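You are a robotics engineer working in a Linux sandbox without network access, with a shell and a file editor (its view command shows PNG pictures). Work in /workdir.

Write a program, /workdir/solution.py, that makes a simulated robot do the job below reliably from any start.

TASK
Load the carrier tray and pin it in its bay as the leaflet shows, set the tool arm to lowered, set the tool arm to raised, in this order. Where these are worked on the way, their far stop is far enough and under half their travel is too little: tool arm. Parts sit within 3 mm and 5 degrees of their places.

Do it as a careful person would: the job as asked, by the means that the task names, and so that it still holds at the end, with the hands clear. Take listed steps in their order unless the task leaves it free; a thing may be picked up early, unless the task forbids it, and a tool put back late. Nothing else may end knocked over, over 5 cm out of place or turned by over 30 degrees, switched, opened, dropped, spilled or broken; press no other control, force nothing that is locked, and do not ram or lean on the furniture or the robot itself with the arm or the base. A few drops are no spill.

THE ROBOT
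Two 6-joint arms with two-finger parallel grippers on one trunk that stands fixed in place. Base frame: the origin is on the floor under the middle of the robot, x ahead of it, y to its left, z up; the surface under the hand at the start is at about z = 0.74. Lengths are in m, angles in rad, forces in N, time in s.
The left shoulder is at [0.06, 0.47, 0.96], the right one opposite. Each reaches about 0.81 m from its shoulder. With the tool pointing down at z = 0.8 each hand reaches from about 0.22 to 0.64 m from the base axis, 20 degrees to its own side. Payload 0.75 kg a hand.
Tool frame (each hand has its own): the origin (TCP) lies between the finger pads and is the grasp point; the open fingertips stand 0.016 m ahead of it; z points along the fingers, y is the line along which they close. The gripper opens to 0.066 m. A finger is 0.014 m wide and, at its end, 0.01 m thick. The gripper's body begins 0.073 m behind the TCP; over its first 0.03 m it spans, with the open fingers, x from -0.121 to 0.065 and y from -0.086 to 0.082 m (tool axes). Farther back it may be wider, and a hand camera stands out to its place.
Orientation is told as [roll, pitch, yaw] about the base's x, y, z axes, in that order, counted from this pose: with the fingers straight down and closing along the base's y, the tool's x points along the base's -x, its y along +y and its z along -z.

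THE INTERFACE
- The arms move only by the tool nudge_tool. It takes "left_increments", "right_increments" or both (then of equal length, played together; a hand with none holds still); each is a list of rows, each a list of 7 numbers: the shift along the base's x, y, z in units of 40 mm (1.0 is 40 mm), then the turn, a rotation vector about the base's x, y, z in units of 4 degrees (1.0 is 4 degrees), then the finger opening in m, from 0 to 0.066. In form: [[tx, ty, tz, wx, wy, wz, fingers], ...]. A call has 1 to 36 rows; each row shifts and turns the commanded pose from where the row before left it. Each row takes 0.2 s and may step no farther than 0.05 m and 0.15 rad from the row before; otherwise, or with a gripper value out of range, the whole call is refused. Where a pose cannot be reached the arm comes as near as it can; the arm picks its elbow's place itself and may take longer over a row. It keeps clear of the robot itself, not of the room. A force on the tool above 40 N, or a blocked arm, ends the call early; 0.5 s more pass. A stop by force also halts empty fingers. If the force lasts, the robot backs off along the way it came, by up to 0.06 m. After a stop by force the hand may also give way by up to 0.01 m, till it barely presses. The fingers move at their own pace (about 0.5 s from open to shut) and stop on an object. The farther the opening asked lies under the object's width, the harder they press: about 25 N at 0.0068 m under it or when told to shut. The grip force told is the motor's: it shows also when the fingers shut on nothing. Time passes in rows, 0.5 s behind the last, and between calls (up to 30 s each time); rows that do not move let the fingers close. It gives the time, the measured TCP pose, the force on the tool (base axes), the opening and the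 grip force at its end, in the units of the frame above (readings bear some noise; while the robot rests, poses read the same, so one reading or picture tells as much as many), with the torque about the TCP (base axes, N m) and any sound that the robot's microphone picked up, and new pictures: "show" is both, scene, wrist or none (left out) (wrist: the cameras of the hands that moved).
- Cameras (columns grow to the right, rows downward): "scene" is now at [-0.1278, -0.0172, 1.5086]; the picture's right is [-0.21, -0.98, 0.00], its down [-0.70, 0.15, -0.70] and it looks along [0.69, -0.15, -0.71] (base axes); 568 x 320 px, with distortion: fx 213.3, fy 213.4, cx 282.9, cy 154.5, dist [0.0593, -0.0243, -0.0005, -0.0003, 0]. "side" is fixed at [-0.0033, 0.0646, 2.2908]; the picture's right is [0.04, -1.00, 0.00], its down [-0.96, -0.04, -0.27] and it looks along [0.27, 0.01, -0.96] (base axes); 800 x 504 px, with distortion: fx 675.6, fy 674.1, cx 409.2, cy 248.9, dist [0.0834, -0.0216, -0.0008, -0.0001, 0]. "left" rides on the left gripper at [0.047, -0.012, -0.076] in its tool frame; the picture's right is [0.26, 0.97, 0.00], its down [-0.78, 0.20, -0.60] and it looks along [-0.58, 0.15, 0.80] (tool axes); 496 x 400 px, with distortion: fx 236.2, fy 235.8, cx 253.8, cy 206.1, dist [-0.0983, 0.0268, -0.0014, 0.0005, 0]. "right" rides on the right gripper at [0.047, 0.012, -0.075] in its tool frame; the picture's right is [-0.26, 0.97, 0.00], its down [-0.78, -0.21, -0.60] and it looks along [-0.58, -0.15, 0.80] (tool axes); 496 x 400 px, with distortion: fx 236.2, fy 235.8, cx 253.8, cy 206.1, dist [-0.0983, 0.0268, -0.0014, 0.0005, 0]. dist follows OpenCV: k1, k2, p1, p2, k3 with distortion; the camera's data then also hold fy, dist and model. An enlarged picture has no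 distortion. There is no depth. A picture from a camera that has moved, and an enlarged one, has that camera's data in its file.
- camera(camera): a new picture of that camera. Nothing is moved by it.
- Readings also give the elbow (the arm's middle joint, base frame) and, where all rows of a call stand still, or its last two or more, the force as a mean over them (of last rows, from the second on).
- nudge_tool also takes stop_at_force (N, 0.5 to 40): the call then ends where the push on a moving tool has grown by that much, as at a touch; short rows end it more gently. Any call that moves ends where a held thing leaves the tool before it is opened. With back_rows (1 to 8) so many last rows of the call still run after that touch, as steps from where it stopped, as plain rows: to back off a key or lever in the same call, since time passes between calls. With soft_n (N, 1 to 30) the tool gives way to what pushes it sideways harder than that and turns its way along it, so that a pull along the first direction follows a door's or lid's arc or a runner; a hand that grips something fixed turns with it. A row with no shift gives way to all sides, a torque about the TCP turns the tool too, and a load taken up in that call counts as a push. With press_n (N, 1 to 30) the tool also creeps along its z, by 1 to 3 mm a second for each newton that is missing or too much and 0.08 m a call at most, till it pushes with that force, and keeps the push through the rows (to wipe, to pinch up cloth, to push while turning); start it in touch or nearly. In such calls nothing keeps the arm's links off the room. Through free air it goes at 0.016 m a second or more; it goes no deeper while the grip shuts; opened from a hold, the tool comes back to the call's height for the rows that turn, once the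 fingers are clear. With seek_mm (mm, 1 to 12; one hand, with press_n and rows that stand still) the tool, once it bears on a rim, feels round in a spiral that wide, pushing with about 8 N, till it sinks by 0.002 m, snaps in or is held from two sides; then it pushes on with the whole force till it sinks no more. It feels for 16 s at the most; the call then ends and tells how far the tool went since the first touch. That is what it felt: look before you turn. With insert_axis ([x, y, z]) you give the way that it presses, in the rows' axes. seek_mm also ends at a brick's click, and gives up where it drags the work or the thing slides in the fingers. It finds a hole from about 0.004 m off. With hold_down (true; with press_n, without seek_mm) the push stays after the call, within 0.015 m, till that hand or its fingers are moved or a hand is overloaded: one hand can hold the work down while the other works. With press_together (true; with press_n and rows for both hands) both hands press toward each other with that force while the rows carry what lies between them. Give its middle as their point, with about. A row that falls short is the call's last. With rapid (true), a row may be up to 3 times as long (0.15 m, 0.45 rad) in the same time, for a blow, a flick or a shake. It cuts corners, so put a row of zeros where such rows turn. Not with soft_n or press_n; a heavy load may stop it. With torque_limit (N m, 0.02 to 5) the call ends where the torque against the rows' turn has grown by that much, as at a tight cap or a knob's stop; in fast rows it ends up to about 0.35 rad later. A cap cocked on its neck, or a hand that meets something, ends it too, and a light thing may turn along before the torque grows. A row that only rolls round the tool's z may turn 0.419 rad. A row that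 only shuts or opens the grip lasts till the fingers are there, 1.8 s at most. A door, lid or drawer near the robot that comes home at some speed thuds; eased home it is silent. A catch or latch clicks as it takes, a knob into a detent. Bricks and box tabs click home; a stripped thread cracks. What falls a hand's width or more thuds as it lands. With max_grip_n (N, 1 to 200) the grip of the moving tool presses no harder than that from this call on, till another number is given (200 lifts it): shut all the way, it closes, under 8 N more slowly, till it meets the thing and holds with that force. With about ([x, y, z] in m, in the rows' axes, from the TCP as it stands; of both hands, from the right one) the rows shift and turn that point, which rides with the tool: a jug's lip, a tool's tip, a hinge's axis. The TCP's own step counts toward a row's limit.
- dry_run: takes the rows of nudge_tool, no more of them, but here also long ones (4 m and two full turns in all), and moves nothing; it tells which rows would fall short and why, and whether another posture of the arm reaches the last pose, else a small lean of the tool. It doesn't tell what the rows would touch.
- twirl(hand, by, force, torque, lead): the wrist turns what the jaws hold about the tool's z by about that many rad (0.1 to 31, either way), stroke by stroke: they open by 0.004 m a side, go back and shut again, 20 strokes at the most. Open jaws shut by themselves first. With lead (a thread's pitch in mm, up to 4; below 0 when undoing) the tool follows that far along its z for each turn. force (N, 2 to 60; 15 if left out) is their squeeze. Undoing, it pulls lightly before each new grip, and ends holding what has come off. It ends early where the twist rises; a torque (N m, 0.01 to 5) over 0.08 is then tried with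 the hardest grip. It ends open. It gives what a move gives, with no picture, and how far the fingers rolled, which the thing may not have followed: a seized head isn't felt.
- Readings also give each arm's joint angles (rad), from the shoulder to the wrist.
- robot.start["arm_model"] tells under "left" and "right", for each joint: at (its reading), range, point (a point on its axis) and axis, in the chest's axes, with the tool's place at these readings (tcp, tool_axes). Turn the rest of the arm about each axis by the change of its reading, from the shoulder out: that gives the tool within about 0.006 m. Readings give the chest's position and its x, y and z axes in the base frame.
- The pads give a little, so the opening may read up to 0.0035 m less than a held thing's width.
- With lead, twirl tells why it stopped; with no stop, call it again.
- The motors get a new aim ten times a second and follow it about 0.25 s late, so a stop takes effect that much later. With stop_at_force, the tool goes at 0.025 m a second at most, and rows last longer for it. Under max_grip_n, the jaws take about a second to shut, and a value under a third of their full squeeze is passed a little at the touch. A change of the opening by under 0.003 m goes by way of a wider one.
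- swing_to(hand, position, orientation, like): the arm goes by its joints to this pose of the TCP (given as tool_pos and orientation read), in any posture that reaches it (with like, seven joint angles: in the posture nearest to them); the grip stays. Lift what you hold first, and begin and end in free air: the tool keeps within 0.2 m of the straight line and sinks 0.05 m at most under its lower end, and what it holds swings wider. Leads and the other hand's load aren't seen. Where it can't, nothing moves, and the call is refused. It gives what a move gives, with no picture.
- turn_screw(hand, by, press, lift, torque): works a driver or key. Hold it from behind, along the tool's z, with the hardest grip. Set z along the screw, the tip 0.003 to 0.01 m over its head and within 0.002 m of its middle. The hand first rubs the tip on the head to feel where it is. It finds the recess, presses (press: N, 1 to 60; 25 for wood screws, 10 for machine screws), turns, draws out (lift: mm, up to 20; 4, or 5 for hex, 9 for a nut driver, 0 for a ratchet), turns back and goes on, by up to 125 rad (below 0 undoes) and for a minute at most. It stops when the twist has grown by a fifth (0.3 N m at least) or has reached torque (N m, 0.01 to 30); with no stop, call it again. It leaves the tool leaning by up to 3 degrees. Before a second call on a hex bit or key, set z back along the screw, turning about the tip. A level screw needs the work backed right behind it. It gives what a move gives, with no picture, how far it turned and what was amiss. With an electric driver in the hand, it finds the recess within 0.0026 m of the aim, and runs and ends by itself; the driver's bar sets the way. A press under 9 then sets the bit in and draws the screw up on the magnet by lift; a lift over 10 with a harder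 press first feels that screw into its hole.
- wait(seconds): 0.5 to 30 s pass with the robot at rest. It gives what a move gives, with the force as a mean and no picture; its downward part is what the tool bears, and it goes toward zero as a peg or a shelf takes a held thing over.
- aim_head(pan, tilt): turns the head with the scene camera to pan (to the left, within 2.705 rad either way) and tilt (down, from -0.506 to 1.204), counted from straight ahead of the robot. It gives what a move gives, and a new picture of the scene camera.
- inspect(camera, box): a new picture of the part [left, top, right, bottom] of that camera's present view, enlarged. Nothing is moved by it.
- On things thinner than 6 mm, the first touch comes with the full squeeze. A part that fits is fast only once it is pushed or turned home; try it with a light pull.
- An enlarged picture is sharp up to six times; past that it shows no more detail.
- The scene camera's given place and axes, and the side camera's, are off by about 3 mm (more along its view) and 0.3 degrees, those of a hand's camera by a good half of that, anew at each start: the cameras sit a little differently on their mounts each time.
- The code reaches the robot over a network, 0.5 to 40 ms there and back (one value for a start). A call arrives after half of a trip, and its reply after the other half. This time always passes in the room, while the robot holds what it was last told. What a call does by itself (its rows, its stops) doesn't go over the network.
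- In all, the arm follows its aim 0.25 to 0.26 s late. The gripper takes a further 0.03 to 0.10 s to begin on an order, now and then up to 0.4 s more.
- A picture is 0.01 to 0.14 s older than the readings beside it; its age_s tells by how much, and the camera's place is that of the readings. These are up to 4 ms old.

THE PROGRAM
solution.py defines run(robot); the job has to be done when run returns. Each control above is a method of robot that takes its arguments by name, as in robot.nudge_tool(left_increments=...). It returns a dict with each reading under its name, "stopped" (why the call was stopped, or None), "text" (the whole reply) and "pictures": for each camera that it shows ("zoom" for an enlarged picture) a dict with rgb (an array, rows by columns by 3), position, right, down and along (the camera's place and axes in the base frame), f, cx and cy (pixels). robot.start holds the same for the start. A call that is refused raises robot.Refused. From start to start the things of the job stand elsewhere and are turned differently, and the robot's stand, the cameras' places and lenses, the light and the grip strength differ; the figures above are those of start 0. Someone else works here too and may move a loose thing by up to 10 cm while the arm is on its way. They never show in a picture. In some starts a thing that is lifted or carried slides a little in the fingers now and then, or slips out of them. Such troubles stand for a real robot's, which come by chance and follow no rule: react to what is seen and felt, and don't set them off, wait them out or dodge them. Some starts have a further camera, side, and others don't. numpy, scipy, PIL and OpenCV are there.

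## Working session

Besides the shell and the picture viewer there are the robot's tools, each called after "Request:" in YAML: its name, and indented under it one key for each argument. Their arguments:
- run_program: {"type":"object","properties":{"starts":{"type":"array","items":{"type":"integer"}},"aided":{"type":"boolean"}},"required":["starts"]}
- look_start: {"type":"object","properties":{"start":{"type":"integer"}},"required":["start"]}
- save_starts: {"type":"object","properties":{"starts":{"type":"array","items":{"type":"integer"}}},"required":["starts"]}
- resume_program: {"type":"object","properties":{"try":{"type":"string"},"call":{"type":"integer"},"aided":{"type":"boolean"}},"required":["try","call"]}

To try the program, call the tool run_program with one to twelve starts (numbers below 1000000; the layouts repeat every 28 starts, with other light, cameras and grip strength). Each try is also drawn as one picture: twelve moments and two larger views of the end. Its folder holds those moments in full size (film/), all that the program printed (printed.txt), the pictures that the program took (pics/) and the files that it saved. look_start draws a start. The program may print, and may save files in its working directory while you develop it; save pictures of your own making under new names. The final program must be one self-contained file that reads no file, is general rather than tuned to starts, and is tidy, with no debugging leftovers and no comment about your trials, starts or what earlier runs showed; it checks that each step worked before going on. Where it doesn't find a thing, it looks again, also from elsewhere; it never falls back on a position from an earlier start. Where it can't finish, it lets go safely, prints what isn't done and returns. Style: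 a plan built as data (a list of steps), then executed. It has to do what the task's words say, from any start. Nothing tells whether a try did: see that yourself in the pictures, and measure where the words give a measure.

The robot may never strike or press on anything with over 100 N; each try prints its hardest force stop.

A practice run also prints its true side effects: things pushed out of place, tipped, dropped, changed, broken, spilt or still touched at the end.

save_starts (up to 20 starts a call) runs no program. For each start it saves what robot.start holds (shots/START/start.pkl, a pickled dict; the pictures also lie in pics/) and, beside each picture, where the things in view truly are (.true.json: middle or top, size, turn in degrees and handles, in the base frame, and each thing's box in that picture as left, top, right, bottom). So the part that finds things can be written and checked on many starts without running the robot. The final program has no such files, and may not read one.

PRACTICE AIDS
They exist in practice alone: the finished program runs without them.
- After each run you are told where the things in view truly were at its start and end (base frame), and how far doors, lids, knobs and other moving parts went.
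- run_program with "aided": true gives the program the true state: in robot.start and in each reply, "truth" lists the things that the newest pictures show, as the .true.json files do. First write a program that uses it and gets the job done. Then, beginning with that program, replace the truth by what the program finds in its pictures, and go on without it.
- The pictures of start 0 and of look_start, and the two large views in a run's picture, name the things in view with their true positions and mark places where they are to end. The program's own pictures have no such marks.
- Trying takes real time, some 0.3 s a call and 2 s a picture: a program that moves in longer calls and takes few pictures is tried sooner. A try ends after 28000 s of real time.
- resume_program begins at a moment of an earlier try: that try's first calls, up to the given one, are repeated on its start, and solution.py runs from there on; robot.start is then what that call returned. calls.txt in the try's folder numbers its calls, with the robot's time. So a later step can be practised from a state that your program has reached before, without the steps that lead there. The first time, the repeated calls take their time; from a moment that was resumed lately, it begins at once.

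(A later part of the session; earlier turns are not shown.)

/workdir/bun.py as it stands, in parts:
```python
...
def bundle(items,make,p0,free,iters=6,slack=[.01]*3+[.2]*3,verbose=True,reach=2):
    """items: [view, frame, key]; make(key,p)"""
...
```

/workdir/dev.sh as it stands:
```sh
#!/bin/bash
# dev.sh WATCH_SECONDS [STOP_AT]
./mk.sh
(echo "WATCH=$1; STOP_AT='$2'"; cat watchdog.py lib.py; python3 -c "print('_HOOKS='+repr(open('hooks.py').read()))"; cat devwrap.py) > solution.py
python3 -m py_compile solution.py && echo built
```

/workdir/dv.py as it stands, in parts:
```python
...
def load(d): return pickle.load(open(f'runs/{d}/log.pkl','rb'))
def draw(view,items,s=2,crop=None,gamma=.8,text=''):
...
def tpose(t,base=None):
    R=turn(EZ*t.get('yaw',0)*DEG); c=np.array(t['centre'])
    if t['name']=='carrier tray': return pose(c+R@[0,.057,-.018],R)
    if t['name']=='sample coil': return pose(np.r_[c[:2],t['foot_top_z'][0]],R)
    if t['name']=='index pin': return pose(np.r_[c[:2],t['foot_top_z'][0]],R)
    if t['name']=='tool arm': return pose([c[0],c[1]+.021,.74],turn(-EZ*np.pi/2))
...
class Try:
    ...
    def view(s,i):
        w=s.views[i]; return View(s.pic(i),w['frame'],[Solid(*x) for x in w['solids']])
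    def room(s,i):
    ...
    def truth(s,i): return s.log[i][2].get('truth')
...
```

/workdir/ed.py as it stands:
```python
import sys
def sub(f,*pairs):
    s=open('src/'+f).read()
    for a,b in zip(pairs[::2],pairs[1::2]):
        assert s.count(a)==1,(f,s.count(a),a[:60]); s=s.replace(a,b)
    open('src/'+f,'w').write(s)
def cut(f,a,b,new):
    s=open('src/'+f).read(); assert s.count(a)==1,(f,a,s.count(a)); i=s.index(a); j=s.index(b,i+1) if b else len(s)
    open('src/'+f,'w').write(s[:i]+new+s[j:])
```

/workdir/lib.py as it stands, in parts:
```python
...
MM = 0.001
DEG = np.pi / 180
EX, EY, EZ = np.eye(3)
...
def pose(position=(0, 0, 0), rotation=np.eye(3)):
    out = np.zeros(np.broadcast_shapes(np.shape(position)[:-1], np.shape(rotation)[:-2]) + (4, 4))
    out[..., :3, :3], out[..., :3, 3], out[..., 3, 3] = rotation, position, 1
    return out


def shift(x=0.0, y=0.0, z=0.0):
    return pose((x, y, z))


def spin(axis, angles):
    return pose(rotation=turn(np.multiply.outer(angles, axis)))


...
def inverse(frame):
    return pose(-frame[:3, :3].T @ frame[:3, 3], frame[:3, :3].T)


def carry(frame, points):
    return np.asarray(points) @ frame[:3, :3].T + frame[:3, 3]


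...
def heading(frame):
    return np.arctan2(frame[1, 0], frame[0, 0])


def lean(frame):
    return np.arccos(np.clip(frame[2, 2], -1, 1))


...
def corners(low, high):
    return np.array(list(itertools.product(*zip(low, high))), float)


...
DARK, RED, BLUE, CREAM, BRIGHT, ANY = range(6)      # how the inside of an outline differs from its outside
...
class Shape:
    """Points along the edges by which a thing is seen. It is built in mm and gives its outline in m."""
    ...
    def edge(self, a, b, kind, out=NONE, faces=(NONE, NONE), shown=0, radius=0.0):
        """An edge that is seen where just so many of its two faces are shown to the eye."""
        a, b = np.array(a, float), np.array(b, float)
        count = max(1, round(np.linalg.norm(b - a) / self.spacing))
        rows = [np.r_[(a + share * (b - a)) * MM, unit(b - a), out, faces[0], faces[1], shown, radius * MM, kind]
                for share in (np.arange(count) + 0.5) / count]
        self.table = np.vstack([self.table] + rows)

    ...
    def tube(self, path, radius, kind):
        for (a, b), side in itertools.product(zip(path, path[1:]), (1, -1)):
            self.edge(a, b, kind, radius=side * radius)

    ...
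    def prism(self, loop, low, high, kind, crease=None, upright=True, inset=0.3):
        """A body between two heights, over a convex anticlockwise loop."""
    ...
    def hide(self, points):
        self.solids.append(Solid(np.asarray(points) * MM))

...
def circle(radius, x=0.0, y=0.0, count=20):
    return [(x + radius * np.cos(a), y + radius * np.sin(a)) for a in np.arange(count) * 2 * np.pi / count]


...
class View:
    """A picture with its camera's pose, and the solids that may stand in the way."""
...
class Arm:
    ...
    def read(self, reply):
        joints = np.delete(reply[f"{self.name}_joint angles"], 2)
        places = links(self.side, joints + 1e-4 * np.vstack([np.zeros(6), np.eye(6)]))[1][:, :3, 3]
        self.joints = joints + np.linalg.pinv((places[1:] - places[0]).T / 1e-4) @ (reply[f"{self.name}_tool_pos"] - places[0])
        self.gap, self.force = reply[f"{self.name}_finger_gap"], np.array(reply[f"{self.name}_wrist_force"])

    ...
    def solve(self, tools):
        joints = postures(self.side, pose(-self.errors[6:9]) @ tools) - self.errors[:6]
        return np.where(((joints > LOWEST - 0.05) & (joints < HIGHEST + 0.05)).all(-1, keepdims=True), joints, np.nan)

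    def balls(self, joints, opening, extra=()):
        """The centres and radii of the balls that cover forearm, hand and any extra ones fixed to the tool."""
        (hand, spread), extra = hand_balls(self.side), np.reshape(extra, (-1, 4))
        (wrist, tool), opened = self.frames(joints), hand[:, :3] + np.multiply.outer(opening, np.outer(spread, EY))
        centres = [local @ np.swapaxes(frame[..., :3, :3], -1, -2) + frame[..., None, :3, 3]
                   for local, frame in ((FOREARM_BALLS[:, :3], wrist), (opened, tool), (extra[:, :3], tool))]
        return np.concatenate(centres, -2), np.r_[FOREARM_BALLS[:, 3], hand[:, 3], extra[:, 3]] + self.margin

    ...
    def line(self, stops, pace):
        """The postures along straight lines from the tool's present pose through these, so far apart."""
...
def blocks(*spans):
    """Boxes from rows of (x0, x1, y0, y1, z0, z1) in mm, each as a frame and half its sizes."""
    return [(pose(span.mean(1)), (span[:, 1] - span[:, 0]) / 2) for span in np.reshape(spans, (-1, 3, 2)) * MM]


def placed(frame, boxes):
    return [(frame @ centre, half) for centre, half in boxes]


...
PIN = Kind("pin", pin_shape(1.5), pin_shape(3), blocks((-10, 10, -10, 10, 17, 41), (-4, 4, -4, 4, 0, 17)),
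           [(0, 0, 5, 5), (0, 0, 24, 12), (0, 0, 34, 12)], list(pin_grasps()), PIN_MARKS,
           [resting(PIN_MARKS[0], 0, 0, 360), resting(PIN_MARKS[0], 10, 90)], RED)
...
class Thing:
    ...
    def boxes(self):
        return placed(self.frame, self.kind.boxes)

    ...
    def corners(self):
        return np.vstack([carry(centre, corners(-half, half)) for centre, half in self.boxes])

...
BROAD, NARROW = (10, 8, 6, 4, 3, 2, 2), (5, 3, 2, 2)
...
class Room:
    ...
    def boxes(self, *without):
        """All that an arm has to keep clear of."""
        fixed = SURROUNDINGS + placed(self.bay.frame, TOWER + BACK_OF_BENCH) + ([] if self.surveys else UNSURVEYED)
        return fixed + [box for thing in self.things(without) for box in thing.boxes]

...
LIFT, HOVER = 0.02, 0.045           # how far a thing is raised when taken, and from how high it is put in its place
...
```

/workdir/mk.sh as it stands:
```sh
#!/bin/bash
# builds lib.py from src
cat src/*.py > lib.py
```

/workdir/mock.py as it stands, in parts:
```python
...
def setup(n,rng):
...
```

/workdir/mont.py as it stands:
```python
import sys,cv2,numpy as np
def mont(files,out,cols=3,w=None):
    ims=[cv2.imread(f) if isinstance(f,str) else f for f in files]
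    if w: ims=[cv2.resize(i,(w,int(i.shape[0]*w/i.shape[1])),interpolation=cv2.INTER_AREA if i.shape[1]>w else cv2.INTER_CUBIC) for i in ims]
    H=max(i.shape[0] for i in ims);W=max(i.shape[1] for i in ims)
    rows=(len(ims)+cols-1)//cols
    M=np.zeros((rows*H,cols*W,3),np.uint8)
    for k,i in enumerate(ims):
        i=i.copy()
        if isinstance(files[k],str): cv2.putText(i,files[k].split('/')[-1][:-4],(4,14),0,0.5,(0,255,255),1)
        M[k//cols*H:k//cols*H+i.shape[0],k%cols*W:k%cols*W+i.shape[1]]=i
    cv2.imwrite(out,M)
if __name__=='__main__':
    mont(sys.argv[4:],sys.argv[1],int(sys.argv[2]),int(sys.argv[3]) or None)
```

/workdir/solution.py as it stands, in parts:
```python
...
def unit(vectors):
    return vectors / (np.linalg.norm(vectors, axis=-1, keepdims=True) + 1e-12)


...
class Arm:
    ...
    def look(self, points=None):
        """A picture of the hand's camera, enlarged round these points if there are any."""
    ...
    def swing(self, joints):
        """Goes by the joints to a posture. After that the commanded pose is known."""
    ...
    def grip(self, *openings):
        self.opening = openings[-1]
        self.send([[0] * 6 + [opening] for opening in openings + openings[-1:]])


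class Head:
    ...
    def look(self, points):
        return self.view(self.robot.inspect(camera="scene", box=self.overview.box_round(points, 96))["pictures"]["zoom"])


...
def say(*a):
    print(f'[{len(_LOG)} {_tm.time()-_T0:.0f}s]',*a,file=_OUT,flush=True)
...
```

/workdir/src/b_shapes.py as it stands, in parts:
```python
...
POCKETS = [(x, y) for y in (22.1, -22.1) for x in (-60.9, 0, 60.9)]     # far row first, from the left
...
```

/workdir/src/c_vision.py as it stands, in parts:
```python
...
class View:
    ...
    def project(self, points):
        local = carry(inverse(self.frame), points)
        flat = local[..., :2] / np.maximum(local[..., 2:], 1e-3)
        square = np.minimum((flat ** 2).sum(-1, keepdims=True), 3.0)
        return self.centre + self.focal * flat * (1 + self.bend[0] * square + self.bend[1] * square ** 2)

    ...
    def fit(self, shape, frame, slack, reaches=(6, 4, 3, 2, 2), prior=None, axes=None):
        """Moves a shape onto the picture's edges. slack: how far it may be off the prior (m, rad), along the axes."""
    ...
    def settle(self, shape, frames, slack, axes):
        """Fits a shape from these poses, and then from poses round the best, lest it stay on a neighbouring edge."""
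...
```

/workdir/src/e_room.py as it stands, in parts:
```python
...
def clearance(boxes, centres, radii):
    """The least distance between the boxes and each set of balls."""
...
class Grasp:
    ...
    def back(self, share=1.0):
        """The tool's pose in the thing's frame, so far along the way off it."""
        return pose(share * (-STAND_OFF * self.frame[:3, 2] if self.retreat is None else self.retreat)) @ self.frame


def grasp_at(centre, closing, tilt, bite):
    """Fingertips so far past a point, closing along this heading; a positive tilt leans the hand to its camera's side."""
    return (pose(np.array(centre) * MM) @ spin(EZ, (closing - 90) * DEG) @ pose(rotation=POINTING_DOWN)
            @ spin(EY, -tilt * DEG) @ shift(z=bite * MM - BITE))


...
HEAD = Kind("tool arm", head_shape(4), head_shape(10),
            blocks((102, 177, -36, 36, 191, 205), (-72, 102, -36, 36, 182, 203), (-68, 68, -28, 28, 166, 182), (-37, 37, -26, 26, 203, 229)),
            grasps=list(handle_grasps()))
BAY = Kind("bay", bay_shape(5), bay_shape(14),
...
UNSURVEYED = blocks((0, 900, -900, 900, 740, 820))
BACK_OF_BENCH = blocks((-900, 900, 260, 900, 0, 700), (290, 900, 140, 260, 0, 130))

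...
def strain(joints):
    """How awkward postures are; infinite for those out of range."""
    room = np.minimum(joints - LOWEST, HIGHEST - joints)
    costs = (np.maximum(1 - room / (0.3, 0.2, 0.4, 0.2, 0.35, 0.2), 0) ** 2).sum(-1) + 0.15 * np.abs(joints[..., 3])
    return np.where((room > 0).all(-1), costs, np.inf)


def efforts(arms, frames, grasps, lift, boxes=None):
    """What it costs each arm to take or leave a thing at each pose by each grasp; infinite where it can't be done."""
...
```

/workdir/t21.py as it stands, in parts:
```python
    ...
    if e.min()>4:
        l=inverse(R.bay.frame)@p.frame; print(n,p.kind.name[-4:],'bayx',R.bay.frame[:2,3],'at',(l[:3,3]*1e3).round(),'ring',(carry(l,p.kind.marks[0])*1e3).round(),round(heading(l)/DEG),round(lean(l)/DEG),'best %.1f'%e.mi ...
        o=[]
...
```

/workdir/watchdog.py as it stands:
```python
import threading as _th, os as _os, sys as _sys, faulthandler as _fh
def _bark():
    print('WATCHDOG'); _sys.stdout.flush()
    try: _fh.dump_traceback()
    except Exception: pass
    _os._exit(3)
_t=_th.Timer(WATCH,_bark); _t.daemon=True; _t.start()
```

```bash
cd /workdir; cat bun.py | head -40; cat > t35.py <<'E'
from dv import *
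ims=[]
for d,ids in (('015_start1',[322,324,329,348]),('015_start4',[353,355,361,418])):
    T=Try(d)
    for i in ids:
        if i not in T.views: print('no',i); continue
        R=T.room(i); v=T.view(i); tr=[t for t in T.truth(i) if t['name']=='index pin'][0]
        ld=[a.load for a in R.arms if a.load]; p=(ld+[p for p in R.parts if p.kind is PIN])[0]
        F=tpose(tr) if tr['tilt']<5 else p.frame
        sl=(.006,.006,.006,.01,.01,.01)
        m=v.fit(PIN.shape,F,sl,BROAD); m=v.settle(PIN.shape,[m.frame],sl,np.eye(3))
        print(i,tr['centre'],tr['size'],'fit-truth',(m.frame[:3,3]-F[:3,3])*1e3,round(m.score,2),'dist',np.linalg.norm(v.frame[:3,3]-F[:3,3]).round(3))
        im=draw(v,[(PIN.shape,m.frame)],3,25,text=str(i)); s=360/max(im.shape); im=cv2.resize(im,None,fx=s,fy=s); c=np.zeros((360,360,3),np.uint8); c[:im.shape[0],:im.shape[1]]=im[:360,:360]; ims.append(c)
while len(ims)%4: ims.append(ims[0]*0)
cv2.imwrite('pics/m.png',np.vstack([np.hstack(ims[k:k+4]) for k in range(0,len(ims),4)]))
E
rm -f pics/m.png; timeout 200 python3 t35.py
```

```text
from dv import *
def bundle(items,make,p0,free,iters=6,slack=[.01]*3+[.2]*3,verbose=True,reach=2):
    """items: [view, frame, key]; make(key,p)"""
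    p=np.array(p0,float)
    for it in range(iters):
        keys={k for _,_,k in items}; S={k:make(k,p) for k in keys}; D={k:[make(k,p+1e-3*np.eye(len(p))[j]) for j in free] for k in keys}
        H=np.eye(len(free))*.3; g=np.zeros(len(free)); sc=[]
        for item in items:
            v,F,k=item; m=v.fit(S[k],F,slack,(4,3,2,2) if it else BROAD); item[1]=F=m.frame; sc.append(m.score)
            if m.score<.45: continue
            pts,px,n,kinds=v.outline(S[k],F); off,st=v.edges_near(px,n,kinds,reach+(2 if it<2 else 0))
            cols=[]
            for d in D[k]:
                q=v.outline(d,F)[1]; cols.append(((q-px)*n).sum(1)/1e-3 if len(q)==len(px) else np.zeros(len(px)))
            pull=np.stack([((v.project(pts+a*1e-5)-px)*n).sum(1)/1e-5 for a in np.eye(3)],1); A=np.c_[pull,np.cross(pts-pts.mean(0),pull)]; B=np.array(cols).T
            w=st/(1+(off/(1.5 if it<3 else .8))**2)**2; Haa=np.linalg.inv((A.T*w)@A+np.diag(1/np.array(slack)**2)); Hab=(A.T*w)@B
            H+=(B.T*w)@B-Hab.T@Haa@Hab; g+=(B.T*w)@off-Hab.T@Haa@((A.T*w)@off)
        p[free]+=np.linalg.solve(H,g)*1.3
        if verbose: print(it,'score',np.mean(sc).round(3),p,flush=True)
    print('sigma',np.sqrt(np.diag(np.linalg.inv(H))))
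    return p
322 [0.268, 0.025, 0.76] [0.02, 0.02, 0.041] fit-truth [-5.13  5.36 -2.38] 0.8 dist 0.17
324 [0.268, 0.025, 0.76] [0.02, 0.02, 0.041] fit-truth [-1.9  -3.08  3.81] 0.49 dist 0.138
329 [0.263, -0.296, 0.78] [0.02, 0.02, 0.041] fit-truth [ 2.38  3.22 -1.47] 0.61 dist 0.116
348 [0.248, -0.31, 0.75] [0.02, 0.02, 0.041] fit-truth [  0.57   2.25 -21.78] 0.74 dist 0.267
353 [0.418, -0.082, 0.76] [0.02, 0.02, 0.041] fit-truth [-2.73  5.1  -3.51] 0.81 dist 0.169
355 [0.418, -0.082, 0.76] [0.02, 0.02, 0.041] fit-truth [-3.41 -1.78  2.22] 0.56 dist 0.139
361 [0.313, -0.144, 0.78] [0.02, 0.02, 0.041] fit-truth [-6.06 -2.23  1.74] 0.68 dist 0.116
418 [0.273, -0.152, 0.76] [0.02, 0.02, 0.041] fit-truth [  6.03  -2.81 -11.09] 0.76 dist 0.25
```

View /workdir/pics/m.png

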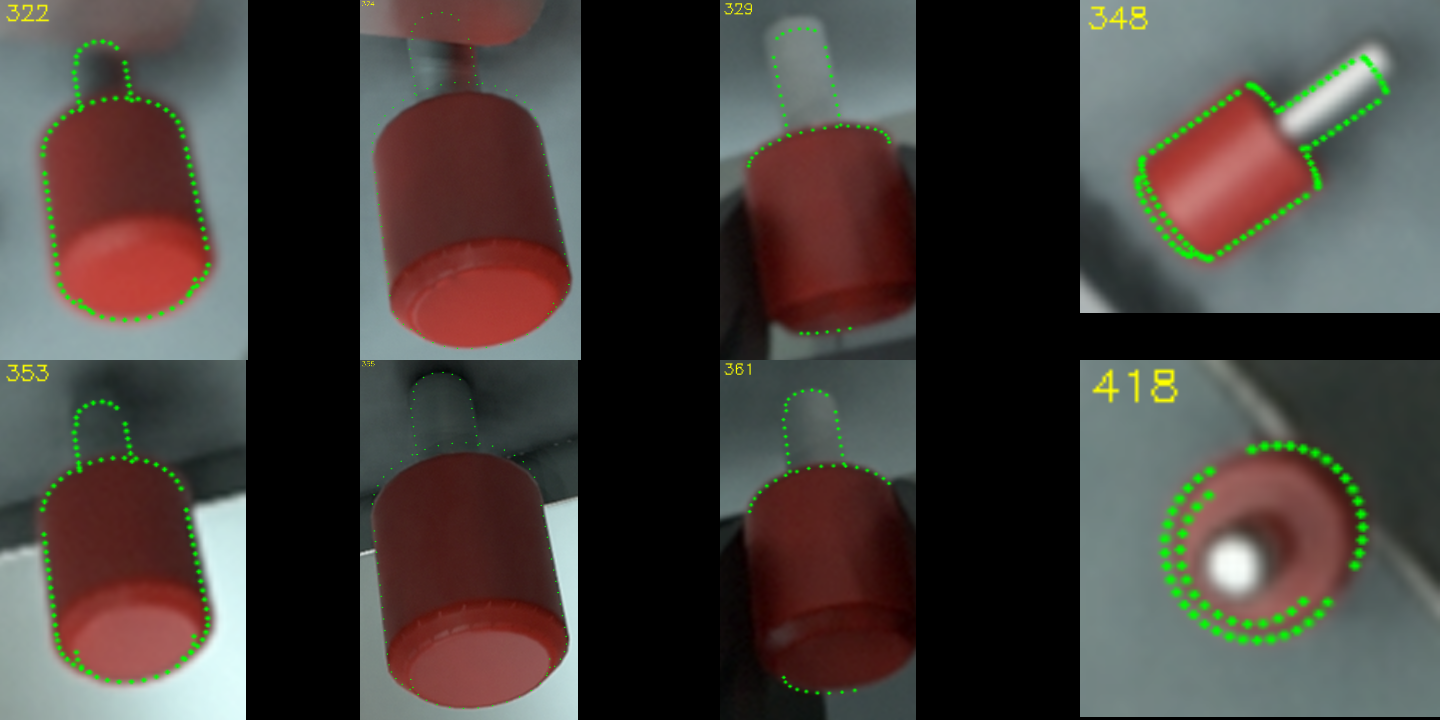

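```bash
cd /workdir; cat > t36.py <<'E'
from bun import *
def make(k,p):
    r,lo,hi,rt,top,sr,lr,lo2=p
    shape=Shape((0,0,26),1.5)
    shape.tube([(0,0,2),(0,0,16)],sr,ANY)
    shape.edge((0,0,lo+2),(0,0,lo+6),RED,radius=r);shape.edge((0,0,lo+2),(0,0,lo+6),RED,radius=-r)
    shape.tube([(0,0,25),(0,0,37)],r,RED)
    for rr,z0,z1 in ((r,lo,hi),(rt,35,top)):
        shape.prism(circle(rr*1.004,count=24),z0,z1,RED,upright=False)
    shape.solids=[]
    shape.hide([(x,y,z) for r_,z in ((9.4,19.5),(9.4,38),(7.2,40.3)) for x,y in circle(r_)])
    return shape
items=[]
for d,ids in (('015_start1',[322,324]),('015_start4',[353,355])):
    T=Try(d)
    for i in ids:
        v=T.view(i); F=tpose([t for t in T.truth(i) if t['name']=='index pin'][0]); m=v.fit(PIN.shape,F,(.006,.006,.001,.005,.005,.005),(20,14)+BROAD); items.append([v,m.frame,0]); print((m.frame-F)[:3,3]*1e3)
import lib
_f=View.fit
Z={id(it[0]):it[1][2,3] for it in items}
def fit(v,shape,frame,slack,reaches): return _f(v,shape,frame,slack,reaches,prior=shift(*frame[:2,3],.74)@spin(EZ,heading(frame)))
View.fit=fit
p=bundle(items,make,[10,18,38.6,8,41,3.8,0,0],[0,1,2,3],8,[.005,.005,.0003,.002,.002,.002],reach=3)
ims=[]
for v,F,k in items:
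    print(F[:3,3]*1e3); im=draw(v,[(make(0,p),F)],1 if v.focal[0]>400 else 3,25); s=400/max(im.shape); im=cv2.resize(im,None,fx=s,fy=s); c=np.zeros((400,300,3),np.uint8); c[:im.shape[0],:min(300,im.shape[1])]=im[:400,:300]; ims.append(c)
cv2.imwrite('pics/m.png',np.hstack(ims))
E
rm -f pics/m.png; timeout 300 python3 t36.py
```

```text
[-4.32  3.69 -0.98]
[-3.01 -0.08  2.38]
[-2.9   2.86 -1.69]
[-2.97  0.96  1.2 ]
0 score 0.578 [ 9.9  18.92 39.2   8.26 41.    3.8   0.    0.  ]
1 score 0.588 [ 9.78 19.7  39.57  8.42 41.    3.8   0.    0.  ]
2 score 0.601 [ 9.68 20.01 39.8   8.6  41.    3.8   0.    0.  ]
3 score 0.609 [ 9.61 20.23 40.01  8.7  41.    3.8   0.    0.  ]
4 score 0.599 [ 9.17 20.12 40.65  8.79 41.    3.8   0.    0.  ]
5 score 0.76 [ 9.04 20.12 40.79  8.79 41.    3.8   0.    0.  ]
6 score 0.77 [ 8.93 20.12 40.89  8.79 41.    3.8   0.    0.  ]
7 score 0.774 [ 8.91 20.12 40.9   8.78 41.    3.8   0.    0.  ]
sigma [0.12 1.83 0.14 0.11]
[264.99  25.33 740.  ]
[264.28  26.97 739.96]
[414.66 -83.83 739.98]
[415.06 -81.12 739.99]
```

View /workdir/pics/m.png

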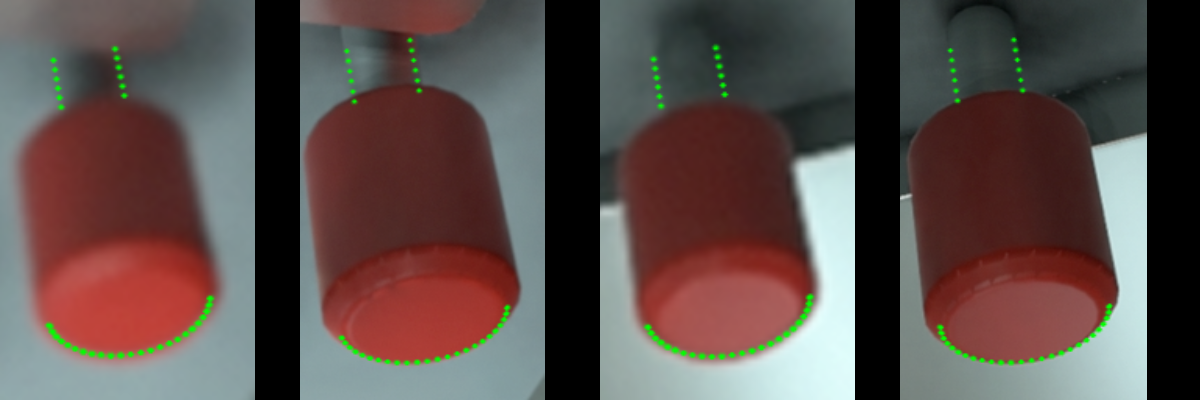

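```bash
cd /workdir; python3 - <<'E'
s=open('t36.py').read()
s=s.replace("((9.4,19.5),(9.4,38),(7.2,40.3))","((r-.4,lo+.4),(r-.4,hi-.2),(rt-.4,top-.3))").replace("(('015_start1',[322,324]),('015_start4',[353,355]))","(('015_start1',[324]),('015_start4',[355]))")
s=s.replace("[10,18,38.6,8,41,3.8,0,0],[0,1,2,3],8,[.005,.005,.0003,.002,.002,.002],reach=3","[10,19.5,39,8,41,3.8,0,0],[1,2,3,5],10,[.005,.005,.003,.002,.002,.002],reach=4")
open('t36.py','w').write(s)
E
rm -f pics/m.png; timeout 300 python3 t36.py
```

```text
[-3.01 -0.08  2.38]
[-2.97  0.96  1.2 ]
0 score 0.721 [10.   19.38 39.25  8.38 41.    3.9   0.    0.  ]
1 score 0.753 [10.   19.49 39.33  8.46 41.    3.92  0.    0.  ]
2 score 0.754 [10.   19.52 39.38  8.53 41.    3.97  0.    0.  ]
3 score 0.755 [10.   19.5  39.26  8.44 41.    3.97  0.    0.  ]
4 score 0.752 [10.   19.5  39.27  8.42 41.    3.95  0.    0.  ]
5 score 0.75 [10.   19.47 39.22  8.36 41.    3.97  0.    0.  ]
6 score 0.753 [10.   19.45 39.22  8.35 41.    3.97  0.    0.  ]
7 score 0.759 [10.   19.47 39.23  8.36 41.    3.98  0.    0.  ]
8 score 0.757 [10.   19.46 39.24  8.38 41.    4.01  0.    0.  ]
9 score 0.757 [10.   19.47 39.24  8.38 41.    4.01  0.    0.  ]
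sigma [0.19 0.18 0.21 0.08]
[265.27  24.06 741.9 ]
[415.1  -81.75 740.52]
```

View /workdir/pics/m.png

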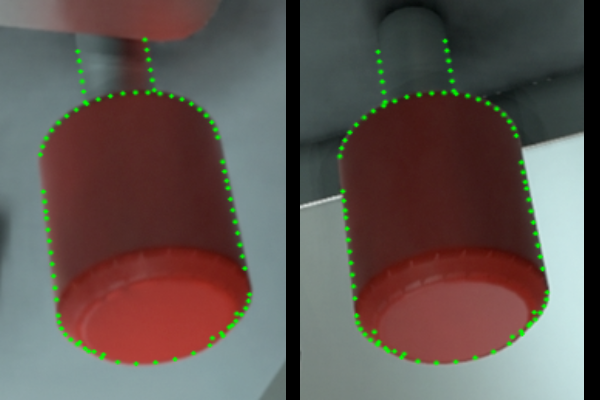

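```bash
cd /workdir; cat > t37.py <<'E'
from dv import *
def wire(im,v,boxes,s,col):
    for c,h in boxes:
        P=v.project(carry(c,corners(-h,h)))*s+(s-1)/2
        for a in range(8):
            for b in (1,2,4):
                if not a&b: cv2.line(im,tuple(np.int32(P[a])),tuple(np.int32(P[a|b])),col,1,cv2.LINE_AA)
FE=[(x-41.3+60.9-3,x-41.3+60.9+3,y-3,y+3,166,182) for x,y in POCKETS]
ims=[]
for d,i,crop in (('015_start0',274,(190,230,400,400)),('015_start1',344,(0,0,568,250)),('015_start1',343,(0,0,568,250)),('015_start1',438,None),('015_start9',387,None)):
    T=Try(d)
    if i not in T.views: print('no',i); continue
    v=T.view(i); R=T.room(i); s=3; im=draw(v,[],s)
    wire(im,v,placed(R.bay.frame,blocks(*FE)),s,(0,255,0)); wire(im,v,R.tool_arm.boxes[1:2],s,(0,255,255)); wire(im,v,placed(R.bay.frame,blocks((350,490,160,400,0,130))),s,(255,0,255))
    if crop: im=im[crop[1]*s:crop[3]*s,crop[0]*s:crop[2]*s]
    k=450/im.shape[0]; k=min(k,800/im.shape[1]); im=cv2.resize(im,None,fx=k,fy=k,interpolation=cv2.INTER_AREA); c=np.zeros((450,800,3),np.uint8); c[:im.shape[0],:im.shape[1]]=im[:450,:800]; ims.append(c)
ims=ims[:4]
cv2.imwrite('pics/m.png',np.vstack([np.hstack(ims[k:k+2]) for k in (0,2)]))
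E
rm -f pics/m.png; timeout 300 python3 t37.py; timeout 60 python3 -c "
from dv import *
L=pickle.load(open('layouts.pkl','rb'))
import collections
print(collections.Counter(t['name'] for n in range(28) for t in L[n]['things']))
for n in (0,1,6,10):
  print([ (t['name'],t['centre'],t['size']) for t in L[n]['things'] if t['name'] not in('sample coil','index pin','carrier tray')])
T=Try('015_start1'); print([t for t in T.truth(400) if t['name'] in('carrier tray','tool arm')])
"
```

```text
Counter({'sample coil': 168, 'carrier tray': 28, 'index pin': 28, 'tool arm': 28, 'fourth feeler': 25, 'fifth feeler': 22, 'sixth feeler': 10})Traceback (most recent call last):
  File "<string>", line 7, in <module>
    print([ (t['name'],t['centre'],t['size']) for t in L[n]['things'] if t['name'] not in('sample coil','index pin','carrier tray')])
                                   ~^^^^^^^^
KeyError: 'size'
```

View /workdir/pics/m.png

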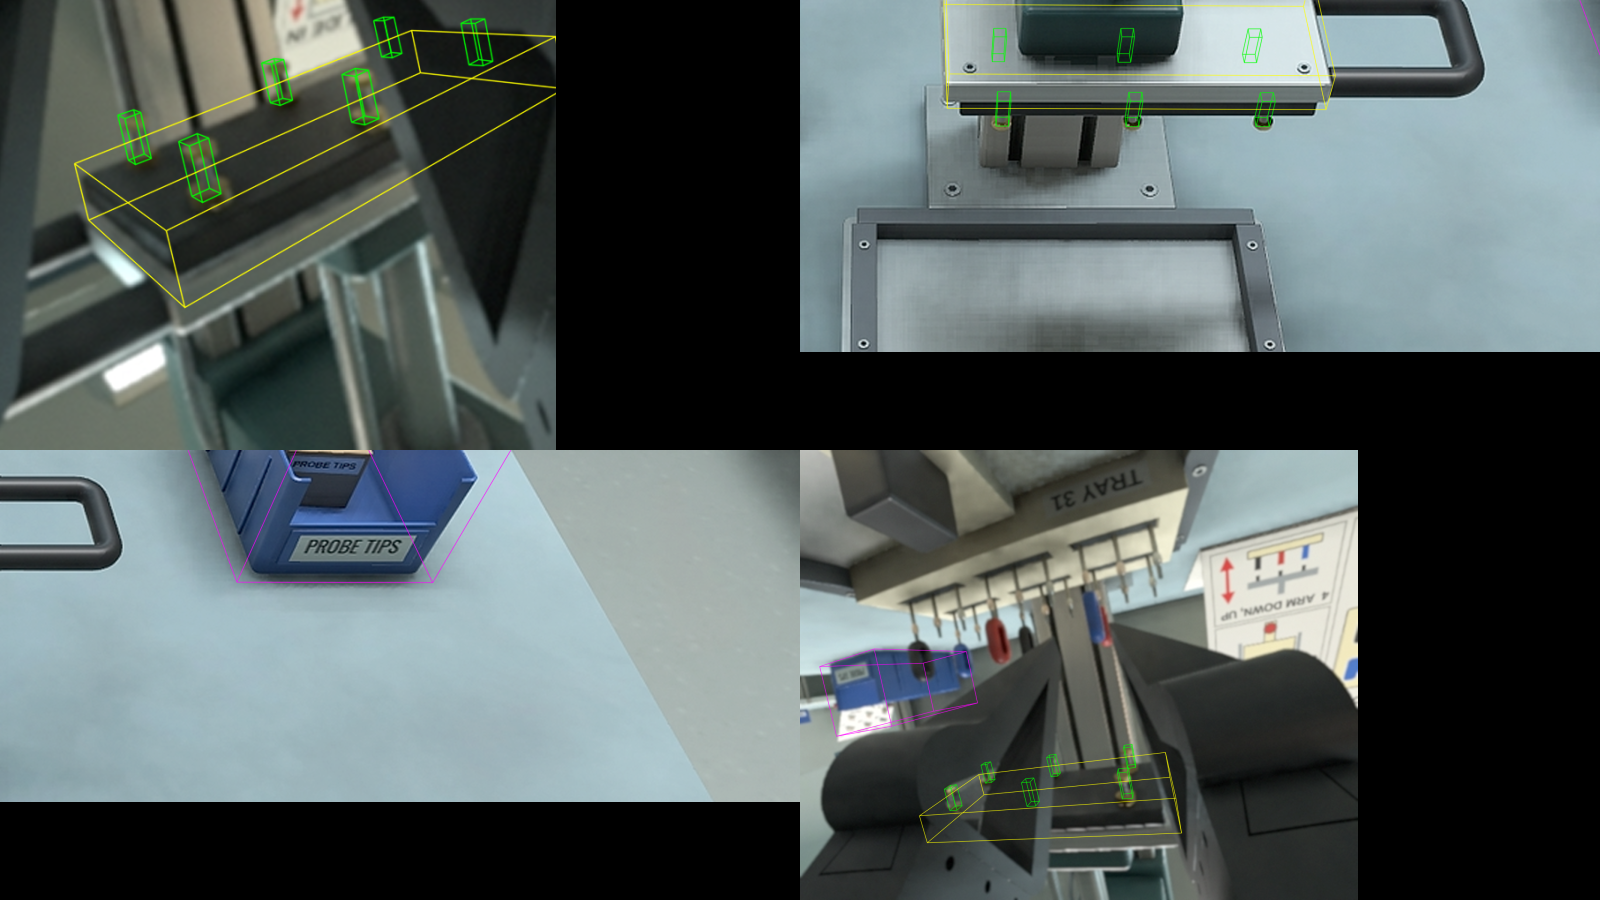

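```bash
cd /workdir; python3 - <<'E'
from ed import *
sub('e_room.py','''            blocks((102, 177, -36, 36, 191, 205), (-72, 102, -36, 36, 182, 203), (-68, 68, -28, 28, 166, 182), (-37, 37, -26, 26, 203, 229)),
''','''            blocks((102, 177, -36, 36, 191, 205), (-72, 102, -36, 36, 191, 203), (-65, 99, -33, 33, 184, 191), (-37, 37, -26, 26, 203, 229),
                   *((x + 15, x + 24, y - 4.5, y + 4.5, 164, 184) for x, y in POCKETS)),
''','(290, 900, 140, 260, 0, 130)','(345, 900, 150, 260, 0, 135)')
E
./mk.sh; cat > t38.py <<'E'
from mock import *
names=['bench','stand','trunk','sh','sh','col','house','house2','ram','back','bin','plate','gl','gr','gb','foot','holder','rack','leaf','handle','head','board','top']+['feel']*6+['knob','body','tongue']
def tw(g,c,a): return replace(g,frame=pose(np.array(c)*MM)@spin(EZ,a*DEG)@pose(-np.array(c)*MM)@g.frame)
T5=range(-75,76,5)
fam={}
fam['face']=[(Grasp(grasp_at((19.6,0,53.5),c,t,b),.0065,.02,0),(t,b)) for c in (0,180) for t in T5 for b in (11,8,4,1)]
fam['faceTw']=[(tw(g,(19.6,0,0),a),k+(a,)) for g,k in fam['face'] for a in (-20,20)]
fam['edge']=[(Grasp(grasp_at((19.6,0,z),c,t,b),.017,.03,0),(t,b,z)) for c in (90,270) for t in T5 for b in (9,6,3) for z in (50,54,57)]
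fam['ends']=[(Grasp(grasp_at((0,0,6.5),c,t,b),.046,.058,0),(t,b)) for c in (0,180) for t in T5 for b in (2,0,-1) if abs(t)>=20]
fam['endsTw']=[(tw(replace(g,opening=.064),(0,0,0),a),k+(a,)) for g,k in fam['ends'] for a in (-30,-15,15,30)]
fam['sides']=[(Grasp(grasp_at((x*e,0,7),180-90*s,-s*e*t,0),.0076,.02,0),(-s*e*t,x*e)) for s in (1,-1) for e in (1,-1) for t in range(30,65,5) for x in (15,)]
fam['sidesTw']=[(tw(replace(g,opening=.03),(k[1],0,0),a),k+(a,)) for g,k in fam['sides'] for a in (-40,-20,20,40)]
fam['post']=[(Grasp(grasp_at((-19.6,0,31),c,t,4),.005,.018,0),(c,t)) for c in range(0,360,20) for t in T5 if abs(t)>=30 and grasp_at((0,0,0),c,t,0)[0,2]>-.2]
for n in eval(sys.argv[1]):
  rb,J=setup(n,np.random.default_rng(n)); R=J.room; P=R.parts; R.parts=[]; boxes=R.boxes()
  for p in P:
    e=efforts(R.arms,[p.frame],p.kind.grasps,LIFT,boxes)
    if e.min()>3.2 and p.kind is not PIN and lean(p.frame)<.3:
        l=inverse(R.bay.frame)@p.frame; print(n,'bayx %.2f'%R.bay.frame[0,3],'at',(l[:2,3]*1e3).round(),round(heading(l)/DEG),'best %.1f'%e.min())
        for name,G in fam.items():
          o=[]
          for a in R.arms:
            T=np.array([[p.frame@g.frame,p.frame@g.back(.5),p.frame@g.back(),shift(z=.006)@p.frame@g.frame] for g,k in G]); q=a.solve(T); ok=np.isfinite(strain(q)).all(1)
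            if not ok.any(): continue
            c,r=a.balls(q[ok],np.array([[g.opening] for g,k in G])[ok]); 
            c2=c.copy(); d=np.array([clearance([b],c,r+np.where((np.arange(len(r))>=5)&(np.arange(len(r))<17),-.004,0)) for b in boxes]).min(-1)
            for j,k in enumerate(np.flatnonzero(ok)): o.append((round(d[:,j].min()*1e3),names[d[:,j].argmin()],a.name[0],G[k][1]))
          if o and max(o)[0]>-3: print('    ',name,*max(o))
E
(OMP_NUM_THREADS=1 timeout 550 python3 t38.py "range(14)" > o1.txt &  OMP_NUM_THREADS=1 timeout 550 python3 t38.py "range(14,28)" > o2.txt; wait); cat o1.txt o2.txt | tr -d "'" | awk '/^[0-9]/{printf "\n%s ::", $0; next}{printf " |%s", $0}' | sed 's/  */ /g'
```

```text
2 bayx 0.56 at [200. 2.] -149 best 3.4 :: | face 5 handle r (-30, 11) | faceTw 20 handle r (-40, 11, 20) | edge 18 bin r (-45, 9, 54) | ends 10 bench r (-20, 0) | endsTw 10 bench r (-20, 0, 30) | sides 9 bin r (-30, -15) | sidesTw 9 bench r (40, -15, -20) | post 30 bench r (260, -30)
2 bayx 0.56 at [21. 24.] 55 best inf ::
3 bayx 0.51 at [25. 29.] 36 best inf :: | post 1 plate l (320, -50)
11 bayx 0.51 at [-2. 5.] 129 best inf :: | faceTw 3 feel l (-60, 8, -20) | endsTw 3 board l (-45, -1, -30) | sidesTw 7 plate r (-40, -15, -40) | post 8 feel l (220, -45)
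13 bayx 0.56 at [ 17. -20.] 129 best 3.7 :: | faceTw 9 plate l (75, 1, 20) | edge 5 plate r (75, 3, 50) | endsTw 8 board l (-35, 0, 30) | sides 9 board r (-35, -15) | sidesTw 9 plate r (-35, -15, -20) | post 16 feel r (240, -40)
14 bayx 0.56 at [185. 29.] -141 best 3.6 :: | face 1 handle r (-35, 11) | faceTw 19 handle r (65, 1, 20) | ends 10 bench r (-25, -1) | endsTw 10 bench r (-25, -1, 30) | sidesTw 9 bench r (-30, -15, -40) | post 30 bench r (220, -30)
18 bayx 0.51 at [43. 32.] 152 best inf ::
21 bayx 0.56 at [16. 16.] 75 best 3.4 :: | sides 5 board l (-40, -15) | sidesTw 4 feel l (-40, -15, 20) | post 3 feel l (280, -45)
22 bayx 0.56 at [180. -45.] 119 best 3.4 :: | face 13 handle r (-45, 11) | faceTw 28 bench r (65, 1, -20) | edge 13 handle r (60, 3, 57) | ends 10 bench r (-30, -1) | endsTw 10 bench r (-30, -1, -15) | sides 6 rack r (-30, -15) | sidesTw 9 bench r (-30, -15, -20) | post 26 rack r (260, -30)
23 bayx 0.56 at [91. 20.] -84 best inf :: | face 0 handle r (-60, 4) | faceTw 0 handle r (-60, 4, -20) | edge 12 plate r (75, 3, 57) | ends -1 gr r (-40, 0) | endsTw -1 gr r (-40, 2, -15) | sides -1 gr r (-40, 15) | sidesTw -1 gr r (-40, 15, -20) | post 1 handle r (180, -45)
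24 bayx 0.51 at [146. 58.] -64 best inf :: | face 5 bin r (-35, 11) | faceTw 20 handle r (-50, 8, -20) | endsTw 10 bench r (-25, -1, -15) | sidesTw 9 bench r (-35, 15, 40) | post 20 bin r (160, -35)
```

```bash
cd /workdir; ls runs | tr '\n' ' '; echo; head -30 e2.py | cut -c1-170; grep -l "inspect" e*.py; for d in runs/00[1-6]_*; do echo $d $(ls $d/pics | wc -l); done
```

```text
003_start2 004_start2 005_start2 006_start0 006_start1 006_start2 006_start7 006_start8 006_start9 007_start1 007_start9 008_start13 008_start15 008_start16 008_start6 009_start16 009_start6 010_start6 011_start6 012_start0 012_start2 013_start0 013_start1 014_start0 014_start1 014_start15 014_start4 015_start0 015_start1 015_start4 015_start9 
import time
def run(robot):
    e=Ex(robot)
    e.move('right',P([0.22,-0.62,1.12]))
    e.move('left',P([0.22,0.62,1.12]))
    r=robot.aim_head(pan=0.0,tilt=0.9); sc=r['pictures']['scene']
    e.log.append(dict(kind='pic',cam='scene',pic=sc,r=r,truth=r.get('truth'),tag='over',box=None))
    for p in [(0.33,0.36),(0.33,0.0),(0.33,-0.36),(0.56,0.38),(0.56,0.0),(0.56,-0.38)]:
        e.zoom('scene',sc,[p[0],p[1],0.77],58,'tile')
    e.zoom('scene',sc,[0.62,0,0.96],90,'machine')
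    e.zoom('scene',sc,[0.8,0.33,0.88],70,'leaflet')
    e.save()
exp_common.py
runs/003_start2 1
runs/004_start2 0
runs/005_start2 0
runs/006_start0 0
runs/006_start1 0
runs/006_start2 0
runs/006_start7 0
runs/006_start8 0
runs/006_start9 0ls: cannot access 'runs/004_start2/pics': No such file or directory
ls: cannot access 'runs/005_start2/pics': No such file or directory
ls: cannot access 'runs/006_start0/pics': No such file or directory
ls: cannot access 'runs/006_start1/pics': No such file or directory
ls: cannot access 'runs/006_start2/pics': No such file or directory
ls: cannot access 'runs/006_start7/pics': No such file or directory
ls: cannot access 'runs/006_start8/pics': No such file or directory
ls: cannot access 'runs/006_start9/pics': No such file or directory
```

```bash
cd /workdir; ./dev.sh 400 "calibrate the right" && cat >> solution.py <<'E'
_run2=run
def run(robot):
    _run2(robot)
    job=JOB; room=job.room; arm=job.arms[0]; room.surveys=1
    eye=room.head.overview.frame[:3,3]; p=np.array([0.30,0.17,1.12]); d=unit(p-eye); z=unit(np.cross(d,EZ)); z=z*np.sign(-z[1])
    zd=unit(np.cross(z,d)); zd*=np.sign(-zd[2]); z=unit(z+0.6*zd)
    for roll in (0,90,180,270):
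        T=pose(p+0.08*z,np.c_[np.cross(d,z),d,z])@spin(EZ,roll*DEG); q=arm.solve(T)
        say('pose',roll,q)
        if np.isnan(q).any(): continue
        try:
            arm.swing(q); arm.grip(0.022,0.022)
            room.head.look(carry(arm.tool,corners((-.12,-.09,-.26),(.07,.09,.02))))
        except Exception as e: say('fail',e)
E
python3 -m py_compile solution.py
```

```text
built
```

Request:
run_program:
  starts: [2]
  aided: true

```text
start 2: the program ran to its end; ended at 95 s after 35 calls; force stops 0; side effects: none; picture: runs/016_start2/film.png
truly, at the start (base frame, m): carrier tray middle [0.494, 0.253, 0.758], turned 122.0 degrees; sample coil middle [0.558, -0.385, 0.773], turned 86.0 degrees; sample coil middle [0.557, -0.25, 0.773], turned 121.0 degrees; sample coil middle [0.323, -0.22, 0.773], turned -45.0 degrees; sample coil middle [0.494, -0.043, 0.783], turned 88.0 degrees; sample coil middle [0.441, -0.203, 0.747], turned 120.0 degrees; sample coil middle [0.579, -0.071, 0.783], turned -35.0 degrees; index pin middle [0.279, 0.002, 0.76], turned 44.0 degrees; tool arm middle [0.555, -0.071, 0.981], slid to 0.0 (shut 0.0, open 0.08); fifth feeler middle [0.533, -0.07, 0.913], slid to -0.0 (shut 0.0, open 0.007)
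truly, at the end (base frame, m): carrier tray middle [0.494, 0.253, 0.758], turned 122.0 degrees; sample coil middle [0.558, -0.385, 0.773], turned 86.0 degrees; sample coil middle [0.557, -0.25, 0.773], turned 121.0 degrees; sample coil middle [0.323, -0.22, 0.773], turned -45.0 degrees; sample coil middle [0.494, -0.043, 0.783], turned 88.0 degrees; sample coil middle [0.441, -0.203, 0.747], turned 120.0 degrees; sample coil middle [0.579, -0.071, 0.783], turned -35.0 degrees; index pin middle [0.279, 0.002, 0.76], turned 44.0 degrees; tool arm middle [0.555, -0.071, 0.981], slid to 0.0 (shut 0.0, open 0.08); fourth feeler middle [0.533, -0.009, 0.913], slid to -0.0 (shut 0.0, open 0.007); sixth feeler middle [0.533, -0.131, 0.913], slid to -0.0 (shut 0.0, open 0.007)
truly, parts that move: tool arm slides from 0 (shut) to 80 (open) mm: 0 at the start, 0 to 0 on the way, 0 at the end; fifth feeler slides from 0 (shut) to 7 (open) mm: -0 at the start, -0 to -0 on the way, -0 at the end; first feeler slides from 0 (shut) to 7 (open) mm: -0 at the start, -0 to -0 on the way, -0 at the end; fourth feeler slides from 0 (shut) to 7 (open) mm: -0 at the start, -0 to -0 on the way, -0 at the end; sixth feeler slides from 0 (shut) to 7 (open) mm: -0 at the start, -0 to -0 on the way, -0 at the end
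calls 24 real 62 cpu 23
```

```bash
cd /workdir; tail -7 runs/016_start2/dev.txt | cut -c1-200; cat > t39.py <<'E'
from dv import *
T=Try('016_start2'); ids=sorted(T.views)[-4:]; ids=[i for i in ids if T.views[i]['eye']=='scene']; ims=[]
for i in ids:
    v=T.view(i); R=T.room(i); a=R.arms[0]; s=2.4; im=draw(v,[],s,gamma=.55)
    c,r=a.balls(a.joints,a.gap)
    for p,q in zip(c,r):
        k=v.focal[0]/np.linalg.norm(p-v.frame[:3,3]); cv2.circle(im,tuple(np.int32(v.project(p)*s+(s-1)/2)),int(q*k*s),(0,255,0),1,cv2.LINE_AA)
    px=v.project(carry(a.tool,corners((-.12,-.09,-.26),(.07,.09,.02))))*s; lo=px.min(0).clip(0).astype(int); hi=px.max(0).astype(int); im=im[lo[1]:hi[1],lo[0]:hi[0]]
    c=np.zeros((760,860,3),np.uint8); c[:im.shape[0],:im.shape[1]]=im[:760,:860]; ims.append(c)
cv2.imwrite('pics/m.png',np.hstack(ims[:2])); print(ids)
E
rm -f pics/m.png; timeout 100 python3 t39.py
```

```text
[26 64s]   grip (0.022, 0.022) gap 22.5
[27 65s] pose 90 [ 0.6 -0.1  2.   1.3  0.9 -2.5]
[29 66s]   grip (0.022, 0.022) gap 22.5
[30 67s] pose 180 [ 0.6 -0.1  2.   1.3  0.9  2.2]
[32 70s]   grip (0.022, 0.022) gap 22.5
[33 71s] pose 270 [ 0.6 -0.1  2.   1.3  0.9  0.7]
[35 72s]   grip (0.022, 0.022) gap 22.5
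[26, 29, 32, 35]
```

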